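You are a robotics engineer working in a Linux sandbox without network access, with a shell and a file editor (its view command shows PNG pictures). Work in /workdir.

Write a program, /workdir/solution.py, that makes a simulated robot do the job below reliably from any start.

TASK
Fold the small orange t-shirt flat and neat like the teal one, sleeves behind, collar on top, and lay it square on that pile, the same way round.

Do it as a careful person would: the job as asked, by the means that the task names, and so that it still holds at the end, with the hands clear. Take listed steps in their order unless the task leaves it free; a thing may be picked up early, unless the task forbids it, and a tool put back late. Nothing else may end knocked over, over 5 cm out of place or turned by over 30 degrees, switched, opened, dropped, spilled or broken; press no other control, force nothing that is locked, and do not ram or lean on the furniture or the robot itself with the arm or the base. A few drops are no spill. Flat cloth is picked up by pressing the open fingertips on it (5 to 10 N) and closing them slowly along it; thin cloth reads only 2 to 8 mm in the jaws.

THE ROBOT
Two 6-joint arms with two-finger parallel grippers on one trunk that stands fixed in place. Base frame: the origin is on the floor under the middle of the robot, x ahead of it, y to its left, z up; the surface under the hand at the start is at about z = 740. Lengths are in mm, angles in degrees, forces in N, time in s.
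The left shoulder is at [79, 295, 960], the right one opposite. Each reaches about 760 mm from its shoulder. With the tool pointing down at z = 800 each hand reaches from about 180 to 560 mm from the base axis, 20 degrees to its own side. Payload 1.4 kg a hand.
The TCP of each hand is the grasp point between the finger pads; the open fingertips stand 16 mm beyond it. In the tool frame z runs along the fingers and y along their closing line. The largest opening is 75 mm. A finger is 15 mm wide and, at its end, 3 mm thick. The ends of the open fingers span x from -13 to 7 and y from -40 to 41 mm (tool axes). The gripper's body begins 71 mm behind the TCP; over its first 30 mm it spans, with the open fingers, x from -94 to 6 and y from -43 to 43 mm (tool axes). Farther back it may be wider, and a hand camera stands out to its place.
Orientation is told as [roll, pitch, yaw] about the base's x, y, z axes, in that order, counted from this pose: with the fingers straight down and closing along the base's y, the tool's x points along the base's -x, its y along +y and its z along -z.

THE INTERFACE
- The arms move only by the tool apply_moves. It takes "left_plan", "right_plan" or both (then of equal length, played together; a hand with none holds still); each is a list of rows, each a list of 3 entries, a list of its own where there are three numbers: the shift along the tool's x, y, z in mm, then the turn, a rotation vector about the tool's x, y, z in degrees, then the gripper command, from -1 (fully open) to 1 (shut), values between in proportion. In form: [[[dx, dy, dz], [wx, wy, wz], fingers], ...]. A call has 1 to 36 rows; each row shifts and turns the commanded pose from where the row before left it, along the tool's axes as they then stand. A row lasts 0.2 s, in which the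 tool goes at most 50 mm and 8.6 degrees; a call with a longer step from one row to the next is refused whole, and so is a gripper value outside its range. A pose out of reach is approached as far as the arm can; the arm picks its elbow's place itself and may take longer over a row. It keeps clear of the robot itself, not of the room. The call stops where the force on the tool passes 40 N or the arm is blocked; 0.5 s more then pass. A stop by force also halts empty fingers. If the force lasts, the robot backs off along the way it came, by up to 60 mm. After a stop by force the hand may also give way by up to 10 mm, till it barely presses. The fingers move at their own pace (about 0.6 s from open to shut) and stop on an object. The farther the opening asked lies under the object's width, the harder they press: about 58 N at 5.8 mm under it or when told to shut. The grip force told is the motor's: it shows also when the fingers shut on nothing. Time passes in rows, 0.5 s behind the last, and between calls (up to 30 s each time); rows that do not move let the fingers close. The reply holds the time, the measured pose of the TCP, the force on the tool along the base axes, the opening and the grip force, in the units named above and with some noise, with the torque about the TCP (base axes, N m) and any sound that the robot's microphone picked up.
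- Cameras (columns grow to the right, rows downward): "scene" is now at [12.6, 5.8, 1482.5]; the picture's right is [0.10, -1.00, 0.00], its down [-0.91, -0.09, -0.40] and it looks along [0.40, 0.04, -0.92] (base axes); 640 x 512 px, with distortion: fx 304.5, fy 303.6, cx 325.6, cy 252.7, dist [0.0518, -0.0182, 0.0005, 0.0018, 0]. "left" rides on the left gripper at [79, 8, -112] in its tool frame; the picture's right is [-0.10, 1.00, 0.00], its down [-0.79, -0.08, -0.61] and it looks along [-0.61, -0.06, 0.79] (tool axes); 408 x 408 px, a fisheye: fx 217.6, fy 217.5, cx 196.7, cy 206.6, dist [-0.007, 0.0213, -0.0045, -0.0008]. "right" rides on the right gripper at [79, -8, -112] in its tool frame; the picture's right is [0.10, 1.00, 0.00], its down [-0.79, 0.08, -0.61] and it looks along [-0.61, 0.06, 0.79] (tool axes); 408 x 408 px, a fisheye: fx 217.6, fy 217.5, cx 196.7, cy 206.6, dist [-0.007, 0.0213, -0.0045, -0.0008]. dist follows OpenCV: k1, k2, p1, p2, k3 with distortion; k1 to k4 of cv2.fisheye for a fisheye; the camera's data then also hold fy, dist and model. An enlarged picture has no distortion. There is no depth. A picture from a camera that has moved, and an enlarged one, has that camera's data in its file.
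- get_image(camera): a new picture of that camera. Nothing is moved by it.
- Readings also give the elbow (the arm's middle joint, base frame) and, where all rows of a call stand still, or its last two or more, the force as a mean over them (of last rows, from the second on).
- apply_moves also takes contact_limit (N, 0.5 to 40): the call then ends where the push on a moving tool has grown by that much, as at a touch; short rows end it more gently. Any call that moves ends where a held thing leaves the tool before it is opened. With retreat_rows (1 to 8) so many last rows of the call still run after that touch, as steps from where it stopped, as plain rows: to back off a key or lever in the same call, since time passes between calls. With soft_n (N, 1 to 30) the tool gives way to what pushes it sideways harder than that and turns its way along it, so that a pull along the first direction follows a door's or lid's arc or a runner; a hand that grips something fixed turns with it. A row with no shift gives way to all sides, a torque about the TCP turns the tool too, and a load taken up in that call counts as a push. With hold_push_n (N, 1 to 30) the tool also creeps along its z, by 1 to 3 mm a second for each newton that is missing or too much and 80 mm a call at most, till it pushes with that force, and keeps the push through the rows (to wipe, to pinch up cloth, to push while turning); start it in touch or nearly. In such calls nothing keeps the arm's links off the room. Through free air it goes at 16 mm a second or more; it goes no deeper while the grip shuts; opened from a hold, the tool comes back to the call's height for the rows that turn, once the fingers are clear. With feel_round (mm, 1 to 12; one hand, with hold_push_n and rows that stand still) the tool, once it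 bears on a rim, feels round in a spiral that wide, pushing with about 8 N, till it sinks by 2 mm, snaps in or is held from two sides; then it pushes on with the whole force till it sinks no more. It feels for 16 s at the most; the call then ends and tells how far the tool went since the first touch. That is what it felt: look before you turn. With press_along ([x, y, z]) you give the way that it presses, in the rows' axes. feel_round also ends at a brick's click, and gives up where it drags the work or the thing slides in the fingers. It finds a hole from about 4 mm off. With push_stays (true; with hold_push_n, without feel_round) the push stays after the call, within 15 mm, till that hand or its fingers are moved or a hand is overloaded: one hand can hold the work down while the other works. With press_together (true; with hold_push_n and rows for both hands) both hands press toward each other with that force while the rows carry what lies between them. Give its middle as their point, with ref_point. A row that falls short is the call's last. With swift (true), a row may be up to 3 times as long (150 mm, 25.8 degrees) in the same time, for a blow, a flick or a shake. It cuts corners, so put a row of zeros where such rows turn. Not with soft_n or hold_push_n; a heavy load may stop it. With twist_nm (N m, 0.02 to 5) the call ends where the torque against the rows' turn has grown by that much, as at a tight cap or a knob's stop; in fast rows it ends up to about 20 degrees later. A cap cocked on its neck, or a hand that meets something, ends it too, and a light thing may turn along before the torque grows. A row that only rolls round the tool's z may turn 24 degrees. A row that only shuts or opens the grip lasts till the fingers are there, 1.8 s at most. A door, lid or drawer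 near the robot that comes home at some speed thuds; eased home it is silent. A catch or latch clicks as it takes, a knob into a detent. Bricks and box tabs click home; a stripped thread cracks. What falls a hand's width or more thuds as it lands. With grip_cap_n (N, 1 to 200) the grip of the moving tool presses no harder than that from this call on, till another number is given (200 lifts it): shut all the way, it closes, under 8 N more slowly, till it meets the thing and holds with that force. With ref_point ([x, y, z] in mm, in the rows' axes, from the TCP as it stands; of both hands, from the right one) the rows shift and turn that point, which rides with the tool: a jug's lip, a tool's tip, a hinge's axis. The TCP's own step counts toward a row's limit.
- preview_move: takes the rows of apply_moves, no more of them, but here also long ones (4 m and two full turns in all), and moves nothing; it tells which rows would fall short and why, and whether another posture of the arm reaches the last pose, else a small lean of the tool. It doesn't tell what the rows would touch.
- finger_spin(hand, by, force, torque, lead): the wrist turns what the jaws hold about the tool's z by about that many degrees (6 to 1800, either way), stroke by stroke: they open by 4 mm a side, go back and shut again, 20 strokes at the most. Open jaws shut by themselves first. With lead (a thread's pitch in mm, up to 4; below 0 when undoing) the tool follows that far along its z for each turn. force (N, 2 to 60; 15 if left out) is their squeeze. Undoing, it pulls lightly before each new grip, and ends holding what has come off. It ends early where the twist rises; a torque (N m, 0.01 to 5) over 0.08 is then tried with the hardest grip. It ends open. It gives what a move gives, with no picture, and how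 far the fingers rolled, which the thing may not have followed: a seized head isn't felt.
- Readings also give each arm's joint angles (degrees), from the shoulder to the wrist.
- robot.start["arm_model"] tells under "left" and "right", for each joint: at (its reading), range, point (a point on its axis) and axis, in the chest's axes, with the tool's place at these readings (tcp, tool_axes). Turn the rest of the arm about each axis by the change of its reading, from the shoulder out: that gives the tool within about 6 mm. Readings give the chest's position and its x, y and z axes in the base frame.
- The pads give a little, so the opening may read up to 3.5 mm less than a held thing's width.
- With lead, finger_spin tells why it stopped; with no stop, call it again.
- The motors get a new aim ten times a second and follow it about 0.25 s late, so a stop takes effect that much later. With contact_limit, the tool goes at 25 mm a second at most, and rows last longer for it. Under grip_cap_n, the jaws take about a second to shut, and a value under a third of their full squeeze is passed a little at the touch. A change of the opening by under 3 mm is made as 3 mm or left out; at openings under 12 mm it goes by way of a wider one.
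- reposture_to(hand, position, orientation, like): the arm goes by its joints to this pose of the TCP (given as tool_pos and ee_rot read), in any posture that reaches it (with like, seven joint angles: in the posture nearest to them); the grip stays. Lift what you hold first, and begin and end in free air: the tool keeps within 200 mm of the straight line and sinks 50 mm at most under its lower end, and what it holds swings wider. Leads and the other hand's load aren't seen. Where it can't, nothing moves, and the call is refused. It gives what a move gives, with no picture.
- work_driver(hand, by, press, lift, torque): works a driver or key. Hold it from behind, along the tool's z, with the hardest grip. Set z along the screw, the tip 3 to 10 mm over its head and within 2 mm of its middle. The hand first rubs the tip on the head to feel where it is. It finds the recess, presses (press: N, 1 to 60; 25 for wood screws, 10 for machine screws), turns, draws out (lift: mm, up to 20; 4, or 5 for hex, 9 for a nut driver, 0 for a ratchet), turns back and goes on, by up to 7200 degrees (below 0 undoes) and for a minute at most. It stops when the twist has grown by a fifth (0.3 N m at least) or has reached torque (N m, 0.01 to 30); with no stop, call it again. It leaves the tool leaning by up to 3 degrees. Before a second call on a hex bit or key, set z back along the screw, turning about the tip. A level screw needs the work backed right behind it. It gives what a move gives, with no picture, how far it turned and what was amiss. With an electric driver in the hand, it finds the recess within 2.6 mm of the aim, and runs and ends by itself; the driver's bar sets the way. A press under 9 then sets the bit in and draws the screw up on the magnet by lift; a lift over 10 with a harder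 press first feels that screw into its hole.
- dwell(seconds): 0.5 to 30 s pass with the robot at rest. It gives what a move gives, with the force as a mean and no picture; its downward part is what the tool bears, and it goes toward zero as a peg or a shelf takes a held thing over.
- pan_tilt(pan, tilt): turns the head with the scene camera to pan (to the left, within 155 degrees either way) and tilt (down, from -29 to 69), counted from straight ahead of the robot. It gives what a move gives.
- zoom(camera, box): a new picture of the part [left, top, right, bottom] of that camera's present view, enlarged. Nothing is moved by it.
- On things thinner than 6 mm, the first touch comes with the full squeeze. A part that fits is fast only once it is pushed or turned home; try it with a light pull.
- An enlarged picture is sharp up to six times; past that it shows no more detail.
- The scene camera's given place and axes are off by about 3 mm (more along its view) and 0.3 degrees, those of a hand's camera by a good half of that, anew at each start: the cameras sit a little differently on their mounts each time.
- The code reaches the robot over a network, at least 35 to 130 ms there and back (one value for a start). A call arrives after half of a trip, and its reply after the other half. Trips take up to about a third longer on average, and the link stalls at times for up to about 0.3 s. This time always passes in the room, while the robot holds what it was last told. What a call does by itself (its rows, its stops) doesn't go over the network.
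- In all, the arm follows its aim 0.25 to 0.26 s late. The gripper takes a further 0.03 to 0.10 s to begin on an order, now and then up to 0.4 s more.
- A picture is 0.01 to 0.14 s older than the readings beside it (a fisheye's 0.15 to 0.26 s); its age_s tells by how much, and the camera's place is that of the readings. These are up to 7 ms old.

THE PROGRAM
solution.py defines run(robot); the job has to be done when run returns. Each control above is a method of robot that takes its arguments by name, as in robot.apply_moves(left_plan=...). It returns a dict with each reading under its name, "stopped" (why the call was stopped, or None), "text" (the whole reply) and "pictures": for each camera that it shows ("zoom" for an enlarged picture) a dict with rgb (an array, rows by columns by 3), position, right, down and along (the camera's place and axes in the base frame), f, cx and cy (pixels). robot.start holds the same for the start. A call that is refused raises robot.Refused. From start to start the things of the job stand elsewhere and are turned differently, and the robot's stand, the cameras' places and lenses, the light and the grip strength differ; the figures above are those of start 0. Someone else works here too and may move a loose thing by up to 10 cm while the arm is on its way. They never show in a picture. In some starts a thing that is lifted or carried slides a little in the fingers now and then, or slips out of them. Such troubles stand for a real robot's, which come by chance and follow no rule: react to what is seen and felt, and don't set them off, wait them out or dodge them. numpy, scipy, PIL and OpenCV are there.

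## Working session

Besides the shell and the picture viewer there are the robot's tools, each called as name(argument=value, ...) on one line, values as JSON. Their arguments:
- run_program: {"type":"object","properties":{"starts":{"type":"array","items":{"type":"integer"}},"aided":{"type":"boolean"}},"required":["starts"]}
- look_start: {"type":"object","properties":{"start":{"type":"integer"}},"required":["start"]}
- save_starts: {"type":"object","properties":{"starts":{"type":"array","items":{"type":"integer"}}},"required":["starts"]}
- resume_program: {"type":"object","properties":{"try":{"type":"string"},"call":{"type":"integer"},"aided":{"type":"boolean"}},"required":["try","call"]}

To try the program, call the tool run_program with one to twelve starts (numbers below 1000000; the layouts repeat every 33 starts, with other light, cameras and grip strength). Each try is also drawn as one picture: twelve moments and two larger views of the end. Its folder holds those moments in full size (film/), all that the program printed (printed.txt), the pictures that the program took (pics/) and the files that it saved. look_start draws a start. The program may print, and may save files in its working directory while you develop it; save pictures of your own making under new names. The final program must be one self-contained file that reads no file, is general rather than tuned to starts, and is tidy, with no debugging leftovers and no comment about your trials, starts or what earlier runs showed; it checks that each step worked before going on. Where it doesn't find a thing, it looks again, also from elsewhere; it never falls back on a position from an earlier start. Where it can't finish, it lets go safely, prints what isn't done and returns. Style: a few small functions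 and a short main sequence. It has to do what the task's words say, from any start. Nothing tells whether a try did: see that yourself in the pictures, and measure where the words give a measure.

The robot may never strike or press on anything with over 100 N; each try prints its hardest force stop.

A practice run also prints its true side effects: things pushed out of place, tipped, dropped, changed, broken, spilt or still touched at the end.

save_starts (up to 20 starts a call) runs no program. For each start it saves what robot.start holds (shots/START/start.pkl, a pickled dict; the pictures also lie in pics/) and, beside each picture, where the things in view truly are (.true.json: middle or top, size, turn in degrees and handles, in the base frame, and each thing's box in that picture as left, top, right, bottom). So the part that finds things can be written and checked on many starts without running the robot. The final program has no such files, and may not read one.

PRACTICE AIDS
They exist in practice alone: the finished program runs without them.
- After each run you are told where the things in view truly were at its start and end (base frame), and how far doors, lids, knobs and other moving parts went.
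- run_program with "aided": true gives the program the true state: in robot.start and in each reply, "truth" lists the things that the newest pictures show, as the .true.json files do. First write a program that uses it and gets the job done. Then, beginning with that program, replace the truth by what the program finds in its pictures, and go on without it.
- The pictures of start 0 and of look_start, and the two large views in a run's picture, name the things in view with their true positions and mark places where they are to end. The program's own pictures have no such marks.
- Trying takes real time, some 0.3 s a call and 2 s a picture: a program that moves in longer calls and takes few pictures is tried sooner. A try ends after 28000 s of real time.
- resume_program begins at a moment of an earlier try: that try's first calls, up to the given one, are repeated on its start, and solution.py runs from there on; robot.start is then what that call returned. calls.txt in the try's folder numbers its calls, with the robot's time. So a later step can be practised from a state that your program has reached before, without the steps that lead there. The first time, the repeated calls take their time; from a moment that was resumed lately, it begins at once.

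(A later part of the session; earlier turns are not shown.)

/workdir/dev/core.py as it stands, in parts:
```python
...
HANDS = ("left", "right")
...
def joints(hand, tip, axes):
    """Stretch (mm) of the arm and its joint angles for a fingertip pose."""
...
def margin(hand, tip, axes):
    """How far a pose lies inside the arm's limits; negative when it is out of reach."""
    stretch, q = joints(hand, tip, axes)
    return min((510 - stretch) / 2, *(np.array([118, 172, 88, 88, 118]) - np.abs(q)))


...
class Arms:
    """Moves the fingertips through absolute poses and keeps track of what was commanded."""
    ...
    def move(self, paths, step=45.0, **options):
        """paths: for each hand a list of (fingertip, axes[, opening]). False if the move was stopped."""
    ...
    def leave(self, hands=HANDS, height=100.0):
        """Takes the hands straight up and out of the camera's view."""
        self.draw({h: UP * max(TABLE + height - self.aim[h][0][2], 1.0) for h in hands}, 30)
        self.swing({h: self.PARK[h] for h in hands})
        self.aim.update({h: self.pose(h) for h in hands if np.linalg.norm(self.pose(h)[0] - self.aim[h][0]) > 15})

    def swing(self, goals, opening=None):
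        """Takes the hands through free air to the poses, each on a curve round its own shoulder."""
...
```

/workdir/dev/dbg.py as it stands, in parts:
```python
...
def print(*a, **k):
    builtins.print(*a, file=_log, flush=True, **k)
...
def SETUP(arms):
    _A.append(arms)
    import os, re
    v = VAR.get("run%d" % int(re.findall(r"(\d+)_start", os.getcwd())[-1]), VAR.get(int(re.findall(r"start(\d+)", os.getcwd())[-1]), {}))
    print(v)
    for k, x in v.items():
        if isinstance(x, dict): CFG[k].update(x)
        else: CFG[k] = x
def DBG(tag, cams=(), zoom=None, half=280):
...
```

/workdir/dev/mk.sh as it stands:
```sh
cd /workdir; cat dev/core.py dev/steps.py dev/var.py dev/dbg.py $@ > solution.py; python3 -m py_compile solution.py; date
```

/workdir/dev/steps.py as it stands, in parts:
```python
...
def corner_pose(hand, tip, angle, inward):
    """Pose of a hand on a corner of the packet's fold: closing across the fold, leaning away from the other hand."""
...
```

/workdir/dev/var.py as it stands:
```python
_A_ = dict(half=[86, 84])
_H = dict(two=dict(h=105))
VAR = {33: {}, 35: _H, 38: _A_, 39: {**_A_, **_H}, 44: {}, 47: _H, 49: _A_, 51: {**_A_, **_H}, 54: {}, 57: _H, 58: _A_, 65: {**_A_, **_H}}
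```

View /workdir/dev/a.png

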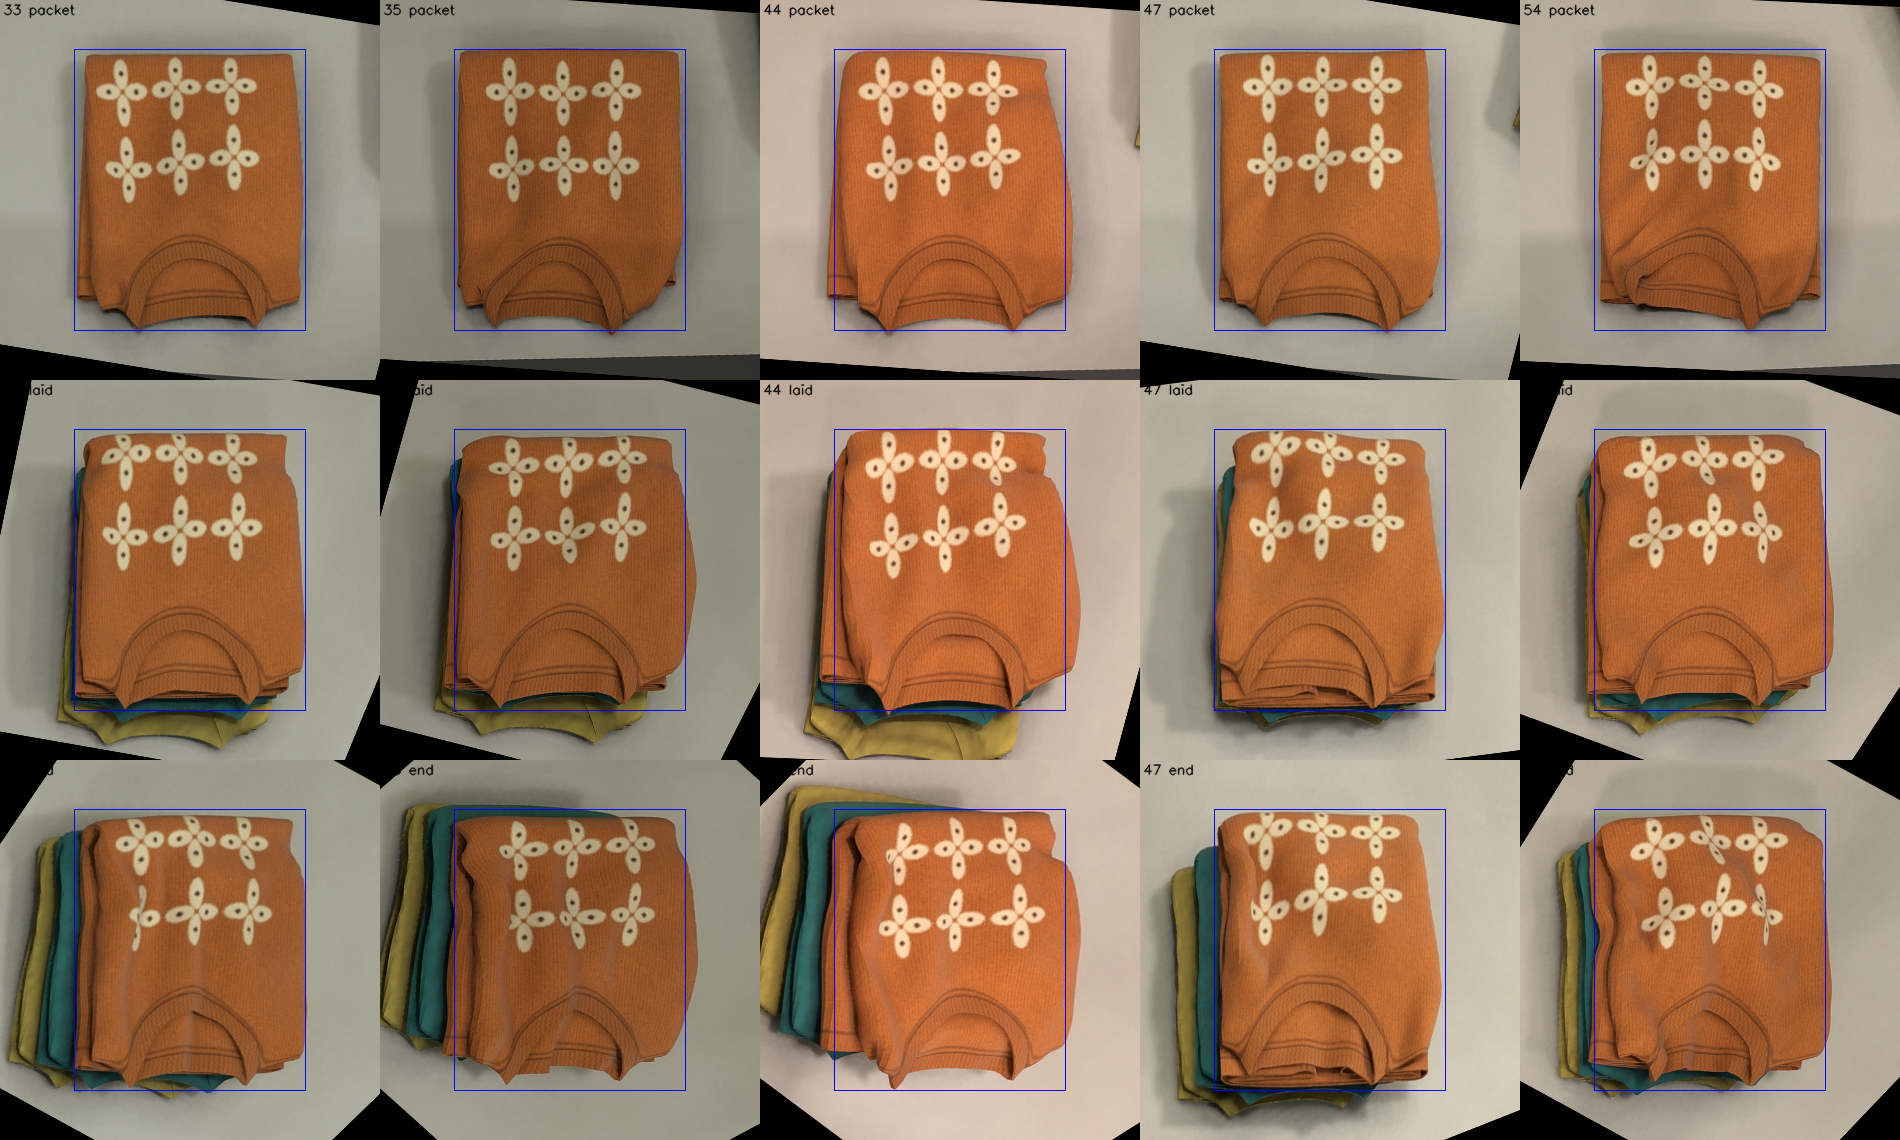

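View /workdir/dev/b.png

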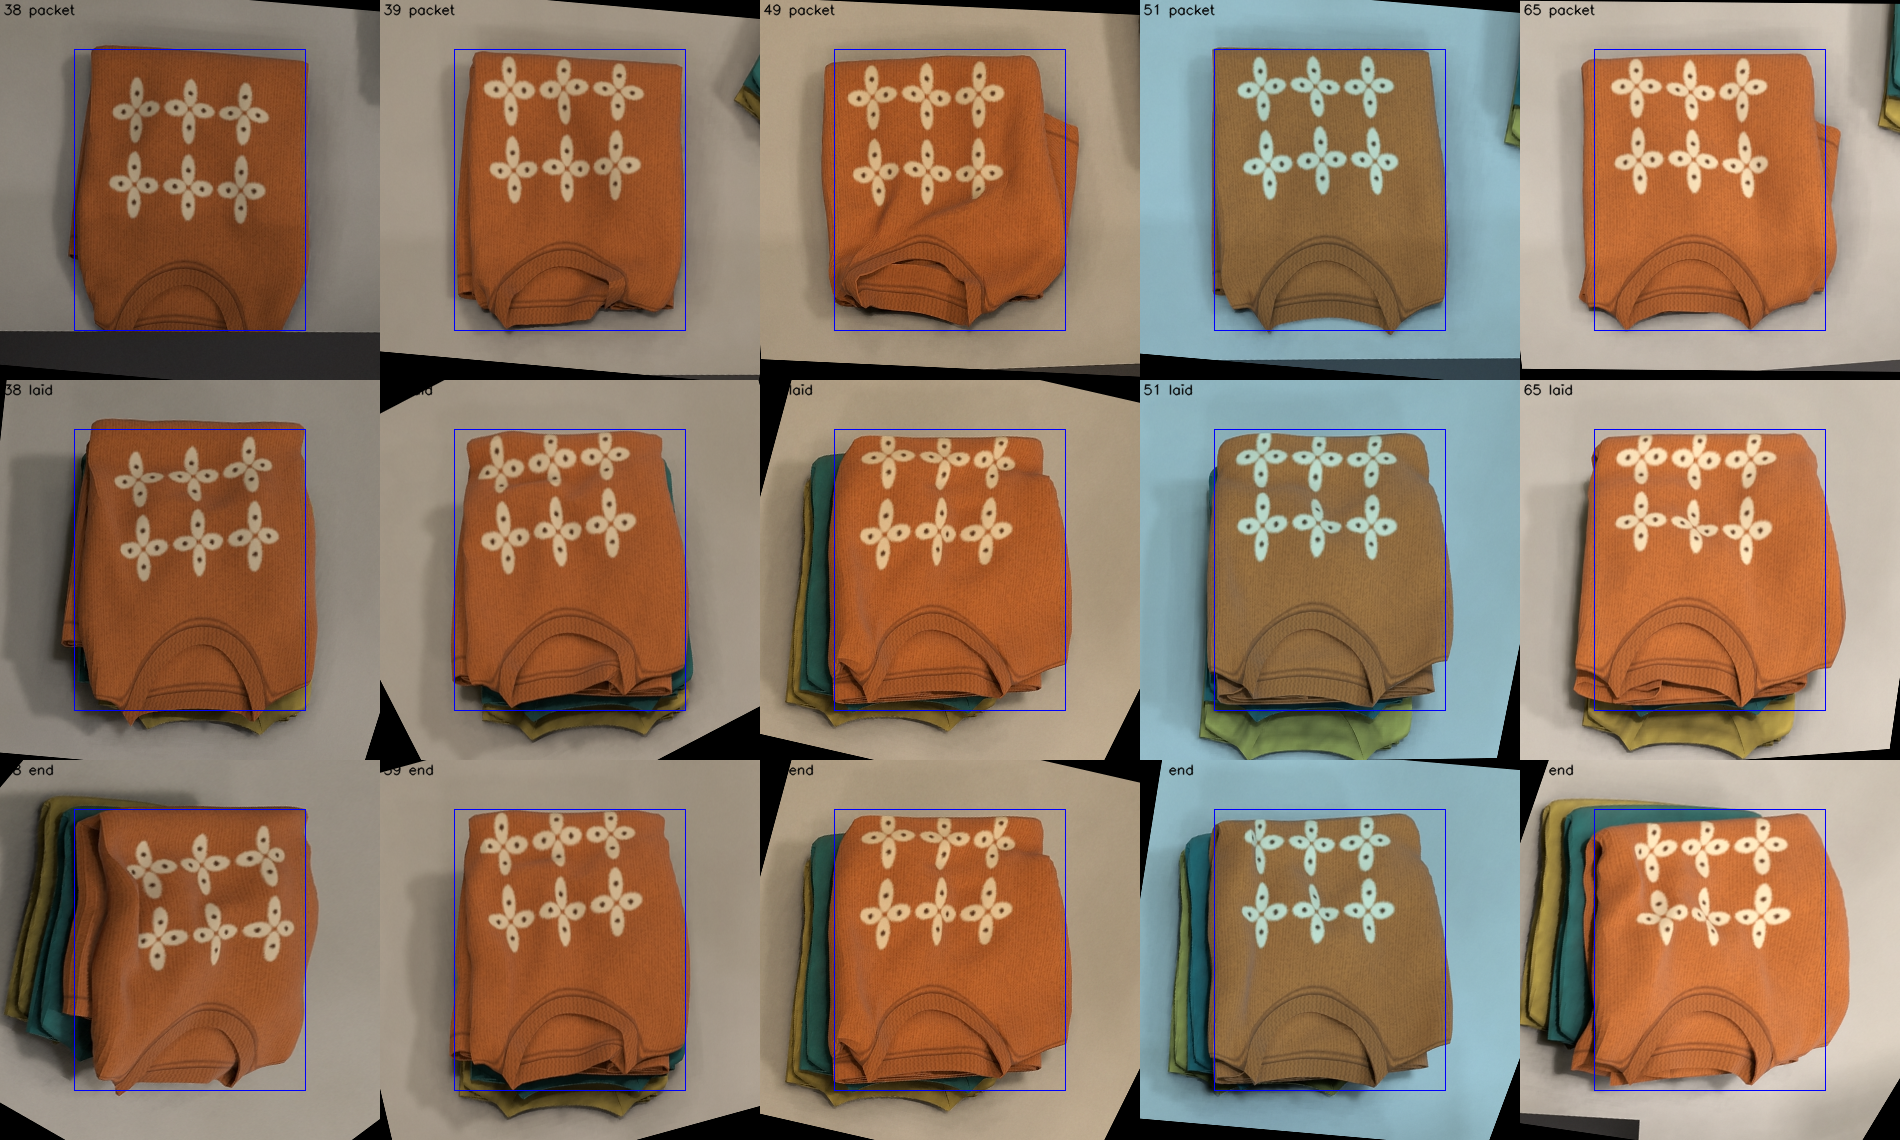

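```bash
cd /workdir; for d in runs/0[0-3]*_start*; do r=$(basename $d); l=$(head -1 $d/log.txt 2>/dev/null | cut -c1-140); p=$(grep -E "^(packet|LAID)" $d/log.txt 2>/dev/null | cut -c1-60 | tr '\n' '|' | cut -c1-130); echo "$r $l :: $p"; done | sed -n '45,110p'; for r in 012 020 026 030 031 036 038 039; do echo $r; grep -h -A4 "^CFG" runs/${r}_start*/solution.py | head -5 | cut -c1-220; done
```

```text
011_start0 {'comb': 24} :: 
011_start1 {'comb': 30} :: 
011_start15 {'comb': 24, 'spread': 0} :: 
011_start17 {'comb': 18, 'drag': 80} :: 
011_start18 {'comb': 24, 'depth': 25} :: 
011_start19 {'comb': 24, 'drag': 0} :: 
011_start48 {'depth': 25} :: 
011_start51 {'comb': 30, 'depth': 5} :: 
011_start7 {} :: 
011_start9 {'comb': 18} :: 
012_start0 {} :: 
013_start0 {} :: 
014_start0 {} :: 
015_start0 {} :: 
016_start0 {} :: 
017_start0 {} :: 
018_start0 {} :: 
019_start0 {} :: 
020_start0 {} :: 
021_start0 {} :: 
022_start0 {} :: 
023_start0 {} :: 
024_start0 {} :: 
025_start0 {} :: 
026_start0 {} :: 
027_start0 {} :: 
028_start0 {} :: 
029_start0 {} :: 
030_start0 {} :: 
031_start0 {} :: 
031_start11 {'collar': {'opening': 33, 'slant': 50, 's': 427, 'inset': -2, 'taut': 10}} :: 
031_start14 {'collar': {'opening': 33, 'slant': 50, 's': 427, 'inset': -2, 'taut': 10}, 'tow': {'open': 60, 'wipe': 15, 'up': 30}} :: packet [344. -11. 740.] -1.6 92 [221. 190.]|packet [563.   1. 740.] -3.9 90 [230. 188.]|
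031_start15 {'collar': {'opening': 33, 'slant': 50, 's': 427, 'inset': -2, 'taut': 10}, 'tow': {'over': 18, 'open': 45, 'wipe': 25, 'up': 15}} :: packet [324.   6. 740.] -1.5 93 [230. 190.]|packet [467.  27. 740.] 11.7 93 [230. 192.]|
031_start18 {'collar': {'opening': 33, 'slant': 50, 's': 427, 'inset': -2, 'taut': 10}, 'tow': {'open': 60, 'wipe': 15, 'up': 30}} :: 
031_start19 {'collar': {'opening': 28, 'slant': 30, 's': 421, 'inset': 6, 'taut': 6, 'dip': 10}} :: 
031_start2 {'tow': {'open': 60, 'wipe': 15, 'up': 30}} :: 
031_start24 {'collar': {'opening': 28, 'slant': 30, 's': 421, 'inset': 6, 'taut': 6, 'dip': 10}, 'tow': {'open': 60, 'wipe': 15, 'up': 30}} :: 
031_start25 {'collar': {'opening': 28, 'slant': 30, 's': 421, 'inset': 6, 'taut': 6, 'dip': 10}, 'tow': {'over': 18, 'open': 45, 'wipe': 25, 'up': 15}} :: packet [352. -54. 740.] -16.7 96 [229. 198.]|packet [401. -57. 740.] 15.1 97 [231. 199.]|
031_start26 {'collar': {'opening': 28, 'slant': 30, 's': 421, 'inset': 6, 'taut': 6, 'dip': 10}, 'tow': {'over': 18, 'open': 45, 'wipe': 25, 'up': 15}} :: 
031_start5 {'tow': {'over': 18, 'open': 45, 'wipe': 25, 'up': 15}} :: 
031_start6 {} :: 
032_start14 {'stage': 3, 'tow': {'open': 40, 'wipe': 35, 'up': 12}} :: packet [563.   1. 740.] -3.9 90 [230. 188.]|
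033_start14 {'stage': 3, 'tow': {'open': 40, 'wipe': 35, 'up': 12}} :: packet [563.   1. 740.] -3.9 90 [230. 188.]|
034_start14 {'stage': 3, 'tow': {'mode': 'pinch', 'first': 20, 'tilt': 20, 'flat': 30, 'open': 40, 'wipe': 40, 'up': 5}} :: packet [563.   1. 740.] -3.9 90 [230. 188.]|
035_start14 {'stage': 3, 'tow': {'jaw': 55, 'depth': 42, 'hold': 15, 'open': 40, 'wipe': 50, 'up': 22, 'top': 125}} :: packet [563.   1. 740.] -3.9 90 [230. 188.]|
036_start15 {} :: 
037_start15 {} :: 
038_start15 {} :: 
039_start0 {} :: packet [349.   2. 740.] 11.7 [215. 197.]|packet [353.  -1. 740.] 11.1 [218. 203.]|LAID [5. 9.] -2.5 [225. 231.] [-108. -105.] [116
039_start11 {'collar': {'rise': 1.0, 'round': 1.25}} :: 
039_start14 {} :: packet [340.   1. 740.] 3.7 [227. 182.]|LAID [-2. -1.] 1.7 [232. 201.] [-120. -103.] [116.  98.]|
039_start16 {'collar': {'inset': -6, 'taut': 5, 'rise': 1.0, 'round': 1.25}} :: packet [321. -11. 740.] 1.6 [225. 214.]|LAID [-2. -9.] 0.6 [229. 223.] [-116. -119.] [112. 103.]|
039_start18 {'collar': {'inset': -6, 'taut': 5}} :: packet [456.   9. 740.] 3.0 [437. 177.]|packet [459.  13. 740.] 2.6 [430. 174.]|packet [462.  13. 740.] 2.3 [430. 174.]|
039_start2 {'collar': {'rise': 1.0, 'round': 1.25}} :: packet [349.   2. 740.] -4.5 [220. 197.]|LAID [-1. -1.] 0.5 [229. 200.] [-116. -101.] [114. 100.]|
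039_start21 {} :: 
039_start24 {'collar': {'rise': 1.0, 'round': 1.25}, 'firm': 0.5} :: packet [341.  -4. 740.] 2.0 [220. 184.]|LAID [ -1. -22.] 4.2 [232. 201.] [-122. -123.] [114.  78.]|
039_start25 {'collar': {'inset': -6, 'taut': 5, 'rise': 1.0, 'round': 1.25}, 'firm': 0.5} :: packet [343.  10. 740.] 20.4 [229. 223.]|LAID [-130.   34.] -34.7 [241. 216.] [-234.  -95.] [-49. 176|
039_start32 {'collar': {'inset': -6, 'taut': 5}, 'firm': 0.5} :: 
039_start5 {'collar': {'inset': -6, 'taut': 5}} :: packet [321.  12. 740.] -0.4 [233. 195.]|LAID [ -0. -10.] -0.4 [229. 207.] [-115. -113.] [114.  94.]|
039_start6 {'collar': {'inset': -6, 'taut': 5, 'rise': 1.0, 'round': 1.25}} :: packet [351.  -4. 740.] -2.0 [221. 214.]|LAID [ 0. -0.] 1.2 [235. 215.] [-116. -108.] [117. 107.]|
012
CFG = dict(opening=33, inset=9, cuff=16, slack=7, half=91, hem_opening=32, hook=10, line=216, cap=30, sweep=60, sweep_r=25, sv=30, z=14, release=14, radius=140, mid=245, spread=4, scoop=50, depth=15, hang=220, stub=15, d
def SETUP(arms):
    _A.append(arms)
    import os, re
    v = VAR.get(int(re.findall(r"start(\d+)", os.getcwd())[-1]), {})
020
CFG = dict(opening=33, inset=9, cuff=16, slack=7, half=91, hem_opening=32, hook=10, line=216, cap=30, sweep=60, sweep_r=25, sv=30, z=14, release=14, radius=140, mid=245, spread=4, scoop=50, depth=15, hang=220, stub=15, d
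def SETUP(arms):
    _A.append(arms)
    import os, re
    v = VAR.get(int(re.findall(r"start(\d+)", os.getcwd())[-1]), {})
026
CFG = dict(opening=33, inset=9, cuff=16, slack=7, half=91, hem_opening=32, hook=10, line=216, cap=30, sweep=60, sweep_r=25, sv=30, z=14, release=14, radius=140, mid=245, spread=4, scoop=50, depth=15, hang=220, stub=15, d
def SETUP(arms):
    _A.append(arms)
    import os, re
    v = VAR.get(int(re.findall(r"start(\d+)", os.getcwd())[-1]), {})
030
CFG = dict(opening=33, inset=9, cuff=16, slack=7, half=91, hem_opening=32, hook=10, line=216, cap=30, sweep=60, sweep_r=25, sv=30, z=14, release=14, radius=140, mid=245, spread=4, scoop=50, depth=15, hang=220, stub=15, d
def SETUP(arms):
    _A.append(arms)
    import os, re
    v = VAR.get(int(re.findall(r"start(\d+)", os.getcwd())[-1]), {})
031
CFG = dict(opening=33, inset=9, cuff=16, slack=7, half=88, cap=30, sweep=60, sweep_r=25, sv=30, z=14, release=14, radius=140, mid=245, spread=4, stage=0, stop=0,
           collar=dict(opening=30, slant=40, s=423, inset=3, short=24, taut=7, z=26, lean=34, wipe=40, end=20, wdir=35, dip=0, rise=0.75),
           tow=dict(depth=25, high=90, top=135, back=50, over=0, rest=0, low=62, open=30, wipe=45, up=5))
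def SETUP(arms):
    _A.append(arms)
036
CFG = dict(opening=33, inset=9, cuff=16, slack=7, half=88, cap=30, sweep=60, sweep_r=25, sv=30, z=14, release=14, radius=140, mid=245, spread=4, stage=0, stop=0,
           collar=dict(opening=30, slant=40, s=423, inset=3, short=24, taut=7, z=26, lean=34, wipe=40, end=20, wdir=35, dip=0, rise=0.75),
           tow=dict(mode='feed', hold=10, first=44, jaw=48, out=10, roll=14, skew=25, sink=4, tilt=30, flat=46, depth=25, high=90, top=135, back=50, over=0, rest=0, low=62, open=30, wipe=45, up=5))
def SETUP(arms):
    _A.append(arms)
038
CFG = dict(opening=33, inset=9, cuff=16, slack=7, half=88, cap=30, sweep=60, sweep_r=25, sv=30, z=14, release=14, radius=140, mid=245, spread=4, stage=0, stop=0,
           collar=dict(opening=30, slant=40, s=423, inset=3, short=24, taut=7, z=26, lean=34, wipe=40, end=20, wdir=35, dip=0, rise=0.75),
           tow=dict(mode='feed', hold=10, first=44, jaw=48, out=10, roll=14, skew=25, sink=4, tilt=30, flat=46, depth=25, high=90, top=135, back=50, over=0, rest=0, low=62, open=30, wipe=45, up=5))
def SETUP(arms):
    _A.append(arms)
039
CFG = dict(opening=33, inset=9, cuff=16, slack=7, half=86, cap=30, sweep=60, sweep_r=25, sv=30, z=14, release=14, radius=140, mid=245, spread=4, stage=0, stop=0, firm=0.7,
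           collar=dict(opening=33, slant=50, s=427, inset=-2, short=24, taut=8, z=26, lean=34, wipe=40, end=20, wdir=35, dip=0, rise=0.75, round=2.0),
           two=dict(opening=33, out=3, inset=15, taut=3, z=58, h=130, short=12))
def SETUP(arms):
    _A.append(arms)
```

```bash
cd /workdir; cat > dev/exp.py <<'E'

def run(robot):
    arms = Arms(robot)
    SETUP(arms)
    S = int(re.findall(r"start(\d+)", __import__("os").getcwd())[-1])
    arms.leave(height=220)
    cases = {0: [(240, 0, 800, 34, 34), (240, 0, 800, 42, 42), (215, 0, 800, 42, 42), (240, 0, 800, 48, 48)],
             1: [(445, 0, 800, 34, 34), (445, 0, 800, 42, 42), (445, 0, 800, 48, 48), (640, 0, 800, 42, 42)],
             2: [(445, 0, 990, 42, 42), (300, -245, 990, 50, 30), (260, -245, 990, 50, 30), (230, -300, 990, 50, 30)],
             3: [(480, -245, 850, 50, 30), (480, -300, 850, 55, 30), (560, -245, 850, 55, 30), (480, -245, 850, 55, 40)]}[S]
    for x, y, z, l, r in cases:
        def poses(V):
            return {h: corner_pose(h, np.array([x, y + sd * V, z], float), 0, i) for h, sd, i in zip(HANDS, (1, -1), (l, r))}
        print("case", x, y, z, l, r)
        ok = arms.swing({h: (p + [0, 0, 60 * (z < 900)], a) for h, (p, a) in poses(130).items()})
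        for V in (130, 100, 80, 70, 60, 50, 45, 40, 35, 30, 25):
            if not ok: break
            ok = arms.move({h: [p] for h, p in poses(V).items()})
        print("  last V", V, ok, {h: (a[:, 2].round(2), joints(h, p, a)[1].round(), round(margin(h, p, a))) for h, (p, a) in poses(V).items()})
        DBG("  at")
        arms.move({h: [p] for h, p in poses(130).items()})
        arms.leave(height=220)
E
bash dev/mk.sh dev/exp.py
```

```text
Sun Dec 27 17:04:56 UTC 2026
```

run_program(starts=[0,1,2,3])

```text
start 0: the program ran to its end; ended at 82 s after 52 calls; force stops 0; side effects: none; picture: runs/045_start0/film.png
truly, at the start (base frame, mm): small orange t-shirt middle [445.0, 68.0, 742.0], its own corners (two of the hem, then the upper outer ends) [[697.0, 201.0, 742.0], [652.0, -129.0, 742.0], [297.0, -167.0, 743.0], [366.0, 333.0, 743.0]], the middle of its top edge [244.0, 95.0, 742.0], 100% lying open; folded teal t-shirt middle [449.0, -390.0, 771.0], turned 114.0 degrees; folded yellow t-shirt middle [436.0, -386.0, 750.0], turned 112.0 degrees
truly, at the end (base frame, mm): small orange t-shirt middle [445.0, 68.0, 742.0], its own corners (two of the hem, then the upper outer ends) [[697.0, 201.0, 742.0], [652.0, -129.0, 742.0], [297.0, -167.0, 743.0], [366.0, 333.0, 743.0]], the middle of its top edge [244.0, 95.0, 742.0], 100% lying open; folded teal t-shirt middle [449.0, -390.0, 771.0], turned 114.0 degrees; folded yellow t-shirt middle [436.0, -386.0, 750.0], turned 112.0 degrees

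start 1: the program ran to its end; ended at 94 s after 62 calls; force stops 0; side effects: none; picture: runs/045_start1/film.png
truly, at the start (base frame, mm): small orange t-shirt middle [435.0, 23.0, 742.0], its own corners (two of the hem, then the upper outer ends) [[648.0, 213.0, 742.0], [683.0, -118.0, 742.0], [347.0, -240.0, 743.0], [294.0, 262.0, 743.0]], the middle of its top edge [233.0, 2.0, 742.0], 100% lying open; folded teal t-shirt middle [364.0, -412.0, 771.0], turned 97.0 degrees; folded yellow t-shirt middle [351.0, -410.0, 750.0], turned 94.0 degrees
truly, at the end (base frame, mm): small orange t-shirt middle [435.0, 23.0, 742.0], its own corners (two of the hem, then the upper outer ends) [[648.0, 213.0, 742.0], [683.0, -118.0, 742.0], [347.0, -240.0, 743.0], [294.0, 262.0, 743.0]], the middle of its top edge [233.0, 2.0, 742.0], 100% lying open; folded teal t-shirt middle [364.0, -412.0, 771.0], turned 97.0 degrees; folded yellow t-shirt middle [351.0, -410.0, 750.0], turned 94.0 degrees

start 2: the program ran to its end; ended at 87 s after 62 calls; force stops 0; side effects: none; picture: runs/045_start2/film.png
truly, at the start (base frame, mm): small orange t-shirt middle [428.0, 81.0, 742.0], its own corners (two of the hem, then the upper outer ends) [[642.0, 269.0, 742.0], [675.0, -62.0, 742.0], [338.0, -181.0, 743.0], [289.0, 321.0, 743.0]], the middle of its top edge [226.0, 62.0, 742.0], 100% lying open; folded teal t-shirt middle [430.0, -476.0, 771.0], turned 121.0 degrees; folded yellow t-shirt middle [418.0, -471.0, 750.0], turned 119.0 degrees
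truly, at the end (base frame, mm): small orange t-shirt middle [428.0, 81.0, 742.0], its own corners (two of the hem, then the upper outer ends) [[642.0, 269.0, 742.0], [675.0, -62.0, 742.0], [338.0, -181.0, 743.0], [289.0, 321.0, 743.0]], the middle of its top edge [226.0, 62.0, 742.0], 100% lying open; folded teal t-shirt middle [430.0, -476.0, 771.0], turned 121.0 degrees; folded yellow t-shirt middle [418.0, -471.0, 750.0], turned 119.0 degrees

start 3: the program ran to its end; ended at 93 s after 62 calls; force stops 0; side effects: none; picture: runs/045_start3/film.png
truly, at the start (base frame, mm): small orange t-shirt middle [489.0, 5.0, 742.0], its own corners (two of the hem, then the upper outer ends) [[718.0, 174.0, 742.0], [723.0, -159.0, 742.0], [377.0, -249.0, 743.0], [371.0, 255.0, 743.0]], the middle of its top edge [286.0, 2.0, 742.0], 100% lying open; folded teal t-shirt middle [383.0, -424.0, 771.0], turned 115.0 degrees; folded yellow t-shirt middle [370.0, -419.0, 750.0], turned 113.0 degrees
truly, at the end (base frame, mm): small orange t-shirt middle [489.0, 5.0, 742.0], its own corners (two of the hem, then the upper outer ends) [[718.0, 174.0, 742.0], [723.0, -159.0, 742.0], [377.0, -249.0, 743.0], [371.0, 255.0, 743.0]], the middle of its top edge [286.0, 2.0, 742.0], 100% lying open; folded teal t-shirt middle [383.0, -424.0, 771.0], turned 115.0 degrees; folded yellow t-shirt middle [370.0, -419.0, 750.0], turned 113.0 degrees
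```

```bash
cd /workdir; cat runs/045_start*/log.txt | sed 's/array//g; s/  */ /g' | cut -c1-260
```

```text
{}
case 240 0 800 34 34
 last V 25 True {'left': (([ 0. , -0.56, -0.83]), ([ 10., 140., 4., -22., -36.]), 32), 'right': (([ 0. , 0.56, -0.83]), ([ 10., 140., 4., 22., 36.]), 32)}
 at t=18/24 | l [237 33 797] e[-3 6 -2] F[0 3 1] w75.0 | r [237 -32 796] e[-3 -5 -3] F[ 0 -3 0] w75.0
case 240 0 800 42 42
 last V 25 True {'left': (([ 0. , -0.67, -0.74]), ([ 8., 147., -8., -28., -36.]), 25), 'right': (([ 0. , 0.67, -0.74]), ([ 8., 147., -8., 28., 36.]), 25)}
 at t=40/51 | l [237 31 797] e[-3 3 -1] F[-1 1 0] w75.0 | r [237 -30 798] e[-3 -3 0] F[ 0 -2 0] w75.0
case 215 0 800 42 42
 stopped: None ["right hand out of reach, approached as far as the arm can: row 1 (row 1: the arm would meet the robot's body; short by 4.0 mm and 0.0 degrees)"]
 last V 100 False {'left': (([ 0. , -0.67, -0.74]), ([ -6., 160., -1., -33., -47.]), 12), 'right': (([ 0. , 0.67, -0.74]), ([ -6., 160., -1., 33., 47.]), 12)}
 at t=53/67 | l [218 133 831] e[0 0 0] F[0 0 2] w75.0 | r [ 216 -134 834] e[0 0 0] F[ 1 -1 2] w75.0
 stopped: None ["left hand out of reach, approached as far as the arm can: row 1 (row 1: the arm would meet the robot's body; short by 34.0 mm and 1.0 degrees)", "right hand out of reach, approached as far as the arm can: row 1 (row 1: the arm would meet the r
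case 240 0 800 48 48
 last V 25 True {'left': (([ 0. , -0.74, -0.67]), ([ 9., 151., -17., -33., -36.]), 21), 'right': (([ 0. , 0.74, -0.67]), ([ 9., 151., -17., 33., 36.]), 21)}
 at t=74/94 | l [234 29 795] e[-6 2 -2] F[-1 0 1] w75.0 | r [234 -27 795] e[-6 0 -3] F[-1 -1 1] w75.0
{}
case 445 0 800 34 34
 last V 25 True {'left': (([ 0. , -0.56, -0.83]), ([ 40., 91., 31., -30., -57.]), 53), 'right': (([ 0. , 0.56, -0.83]), ([40., 91., 31., 30., 57.]), 53)}
 at t=19/24 | l [444 34 798] e[-1 6 0] F[-1 3 1] w75.0 | r [444 -33 801] e[-1 -6 3] F[-2 -3 0] w75.0
case 445 0 800 42 42
 last V 25 True {'left': (([ 0. , -0.67, -0.74]), ([ 39., 97., 23., -37., -57.]), 51), 'right': (([ 0. , 0.67, -0.74]), ([39., 97., 23., 37., 57.]), 51)}
 at t=41/53 | l [444 30 800] e[-1 2 2] F[-3 2 1] w75.0 | r [445 -29 801] e[ 0 -2 3] F[-2 -1 0] w75.0
case 445 0 800 48 48
 last V 25 True {'left': (([ 0. , -0.74, -0.67]), ([ 38., 101., 17., -43., -57.]), 45), 'right': (([ 0. , 0.74, -0.67]), ([ 38., 101., 17., 43., 57.]), 45)}
 at t=62/81 | l [444 28 801] e[-1 1 4] F[-1 0 1] w75.0 | r [443 -28 800] e[-2 -1 2] F[-2 -1 1] w75.0
case 640 0 800 42 42
 last V 25 True {'left': (([ 0.25, -0.67, -0.7 ]), ([ 69., 45., 33., -33., -68.]), 6), 'right': (([ 0.25, 0.67, -0.7 ]), ([69., 45., 33., 33., 68.]), 6)}
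 at t=86/112 | l [644 28 805] e[3 1 7] F[-4 2 0] w75.0 | r [642 -28 806] e[ 2 -1 8] F[-1 -1 0] w75.0
{}
case 445 0 990 42 42
 last V 25 True {'left': (([ 0. , -0.67, -0.74]), ([ 29., 67., 62., -37., -57.]), 24), 'right': (([ 0. , 0.67, -0.74]), ([29., 67., 62., 37., 57.]), 24)}
 at t=18/23 | l [442 30 989] e[-3 2 1] F[-3 1 -1] w75.0 | r [443 -29 991] e[-2 -2 3] F[-2 -1 -1] w75.0
case 300 -245 990 50 30
 last V 25 True {'left': (([ 0. , -0.77, -0.64]), ([ 34., 68., 33., -23., -21.]), 25), 'right': (([ 0. , 0.45, -0.89]), ([ -6., 105., 83., 27., 94.]), 5)}
 at t=39/50 | l [ 302 -216 991] e[2 2 3] F[-2 3 -1] w75.0 | r [ 298 -273 988] e[-2 0 0] F[0 0 0] w75.0
case 260 -245 990 50 30
 last V 25 True {'left': (([ 0. , -0.77, -0.64]), ([ 29., 76., 29., -20., -18.]), 34), 'right': (([ 0.08, 0.5 , -0.86]), ([-19., 115., 83., 30., 99.]), 5)}
 at t=59/78 | l [ 263 -216 990] e[3 2 3] F[-1 4 0] w75.0 | r [ 260 -274 989] e[-1 -2 0] F[0 0 1] w75.0
case 230 -300 990 50 30
 last V 25 True {'left': (([ 0. , -0.77, -0.64]), ([ 39., 60., 33., -15., -13.]), 18), 'right': (([ 0.25, 0.31, -0.92]), ([-33., 123., 83., 22., 110.]), 5)}
 at t=80/109 | l [ 232 -260 988] e[ 2 13 0] F[-1 11 -2] w74.9 | r [ 232 -339 990] e[ 2 -11 1] F[ 0 -7 2] w75.0
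{}
case 480 -245 850 50 30
 last V 25 True {'left': (([ 0. , -0.86, -0.52]), ([ 68., 44., 20., -39., -29.]), 6), 'right': (([ 0. , 0.5 , -0.87]), ([37., 82., 63., 30., 94.]), 24)}
 at t=18/26 | l [ 480 -218 854] e[0 0 7] F[ 0 0 -1] w74.9 | r [ 479 -274 843] e[-1 -2 -6] F[ 2 -1 0] w74.9
case 480 -300 850 55 30
 last V 25 True {'left': (([ 0.16, -0.91, -0.39]), ([ 70., 47., -0., -30., -14.]), 8), 'right': (([ 0. , 0.5 , -0.87]), ([ 40., 77., 69., 29., 103.]), 15)}
 at t=40/55 | l [ 481 -271 838] e[ 1 3 -9] F[ 3 -3 1] w74.9 | r [ 479 -330 843] e[-1 -2 -5] F[ 2 -1 0] w74.9
case 560 -245 850 55 30
 last V 25 True {'left': (([ 0.31, -0.86, -0.39]), ([ 72., 43., 1., -27., -13.]), 5), 'right': (([ 0.08, 0.5 , -0.86]), ([52., 56., 69., 30., 94.]), 14)}
 at t=64/86 | l [ 561 -220 857] e[ 1 -1 9] F[-2 1 1] w74.9 | r [ 559 -272 842] e[-1 1 -6] F[ 2 0 -1] w74.9
case 480 -245 850 55 40
 last V 25 True {'left': (([ 0.05, -0.82, -0.57]), ([ 67., 43., 24., -34., -34.]), 5), 'right': (([ 0. , 0.64, -0.77]), ([ 40., 80., 66., 40., 100.]), 18)}
 at t=86/113 | l [ 480 -217 849] e[-1 1 1] F[ 3 -2 1] w74.9 | r [ 479 -275 843] e[-1 -3 -5] F[ 0 -1 -1] w74.9
```

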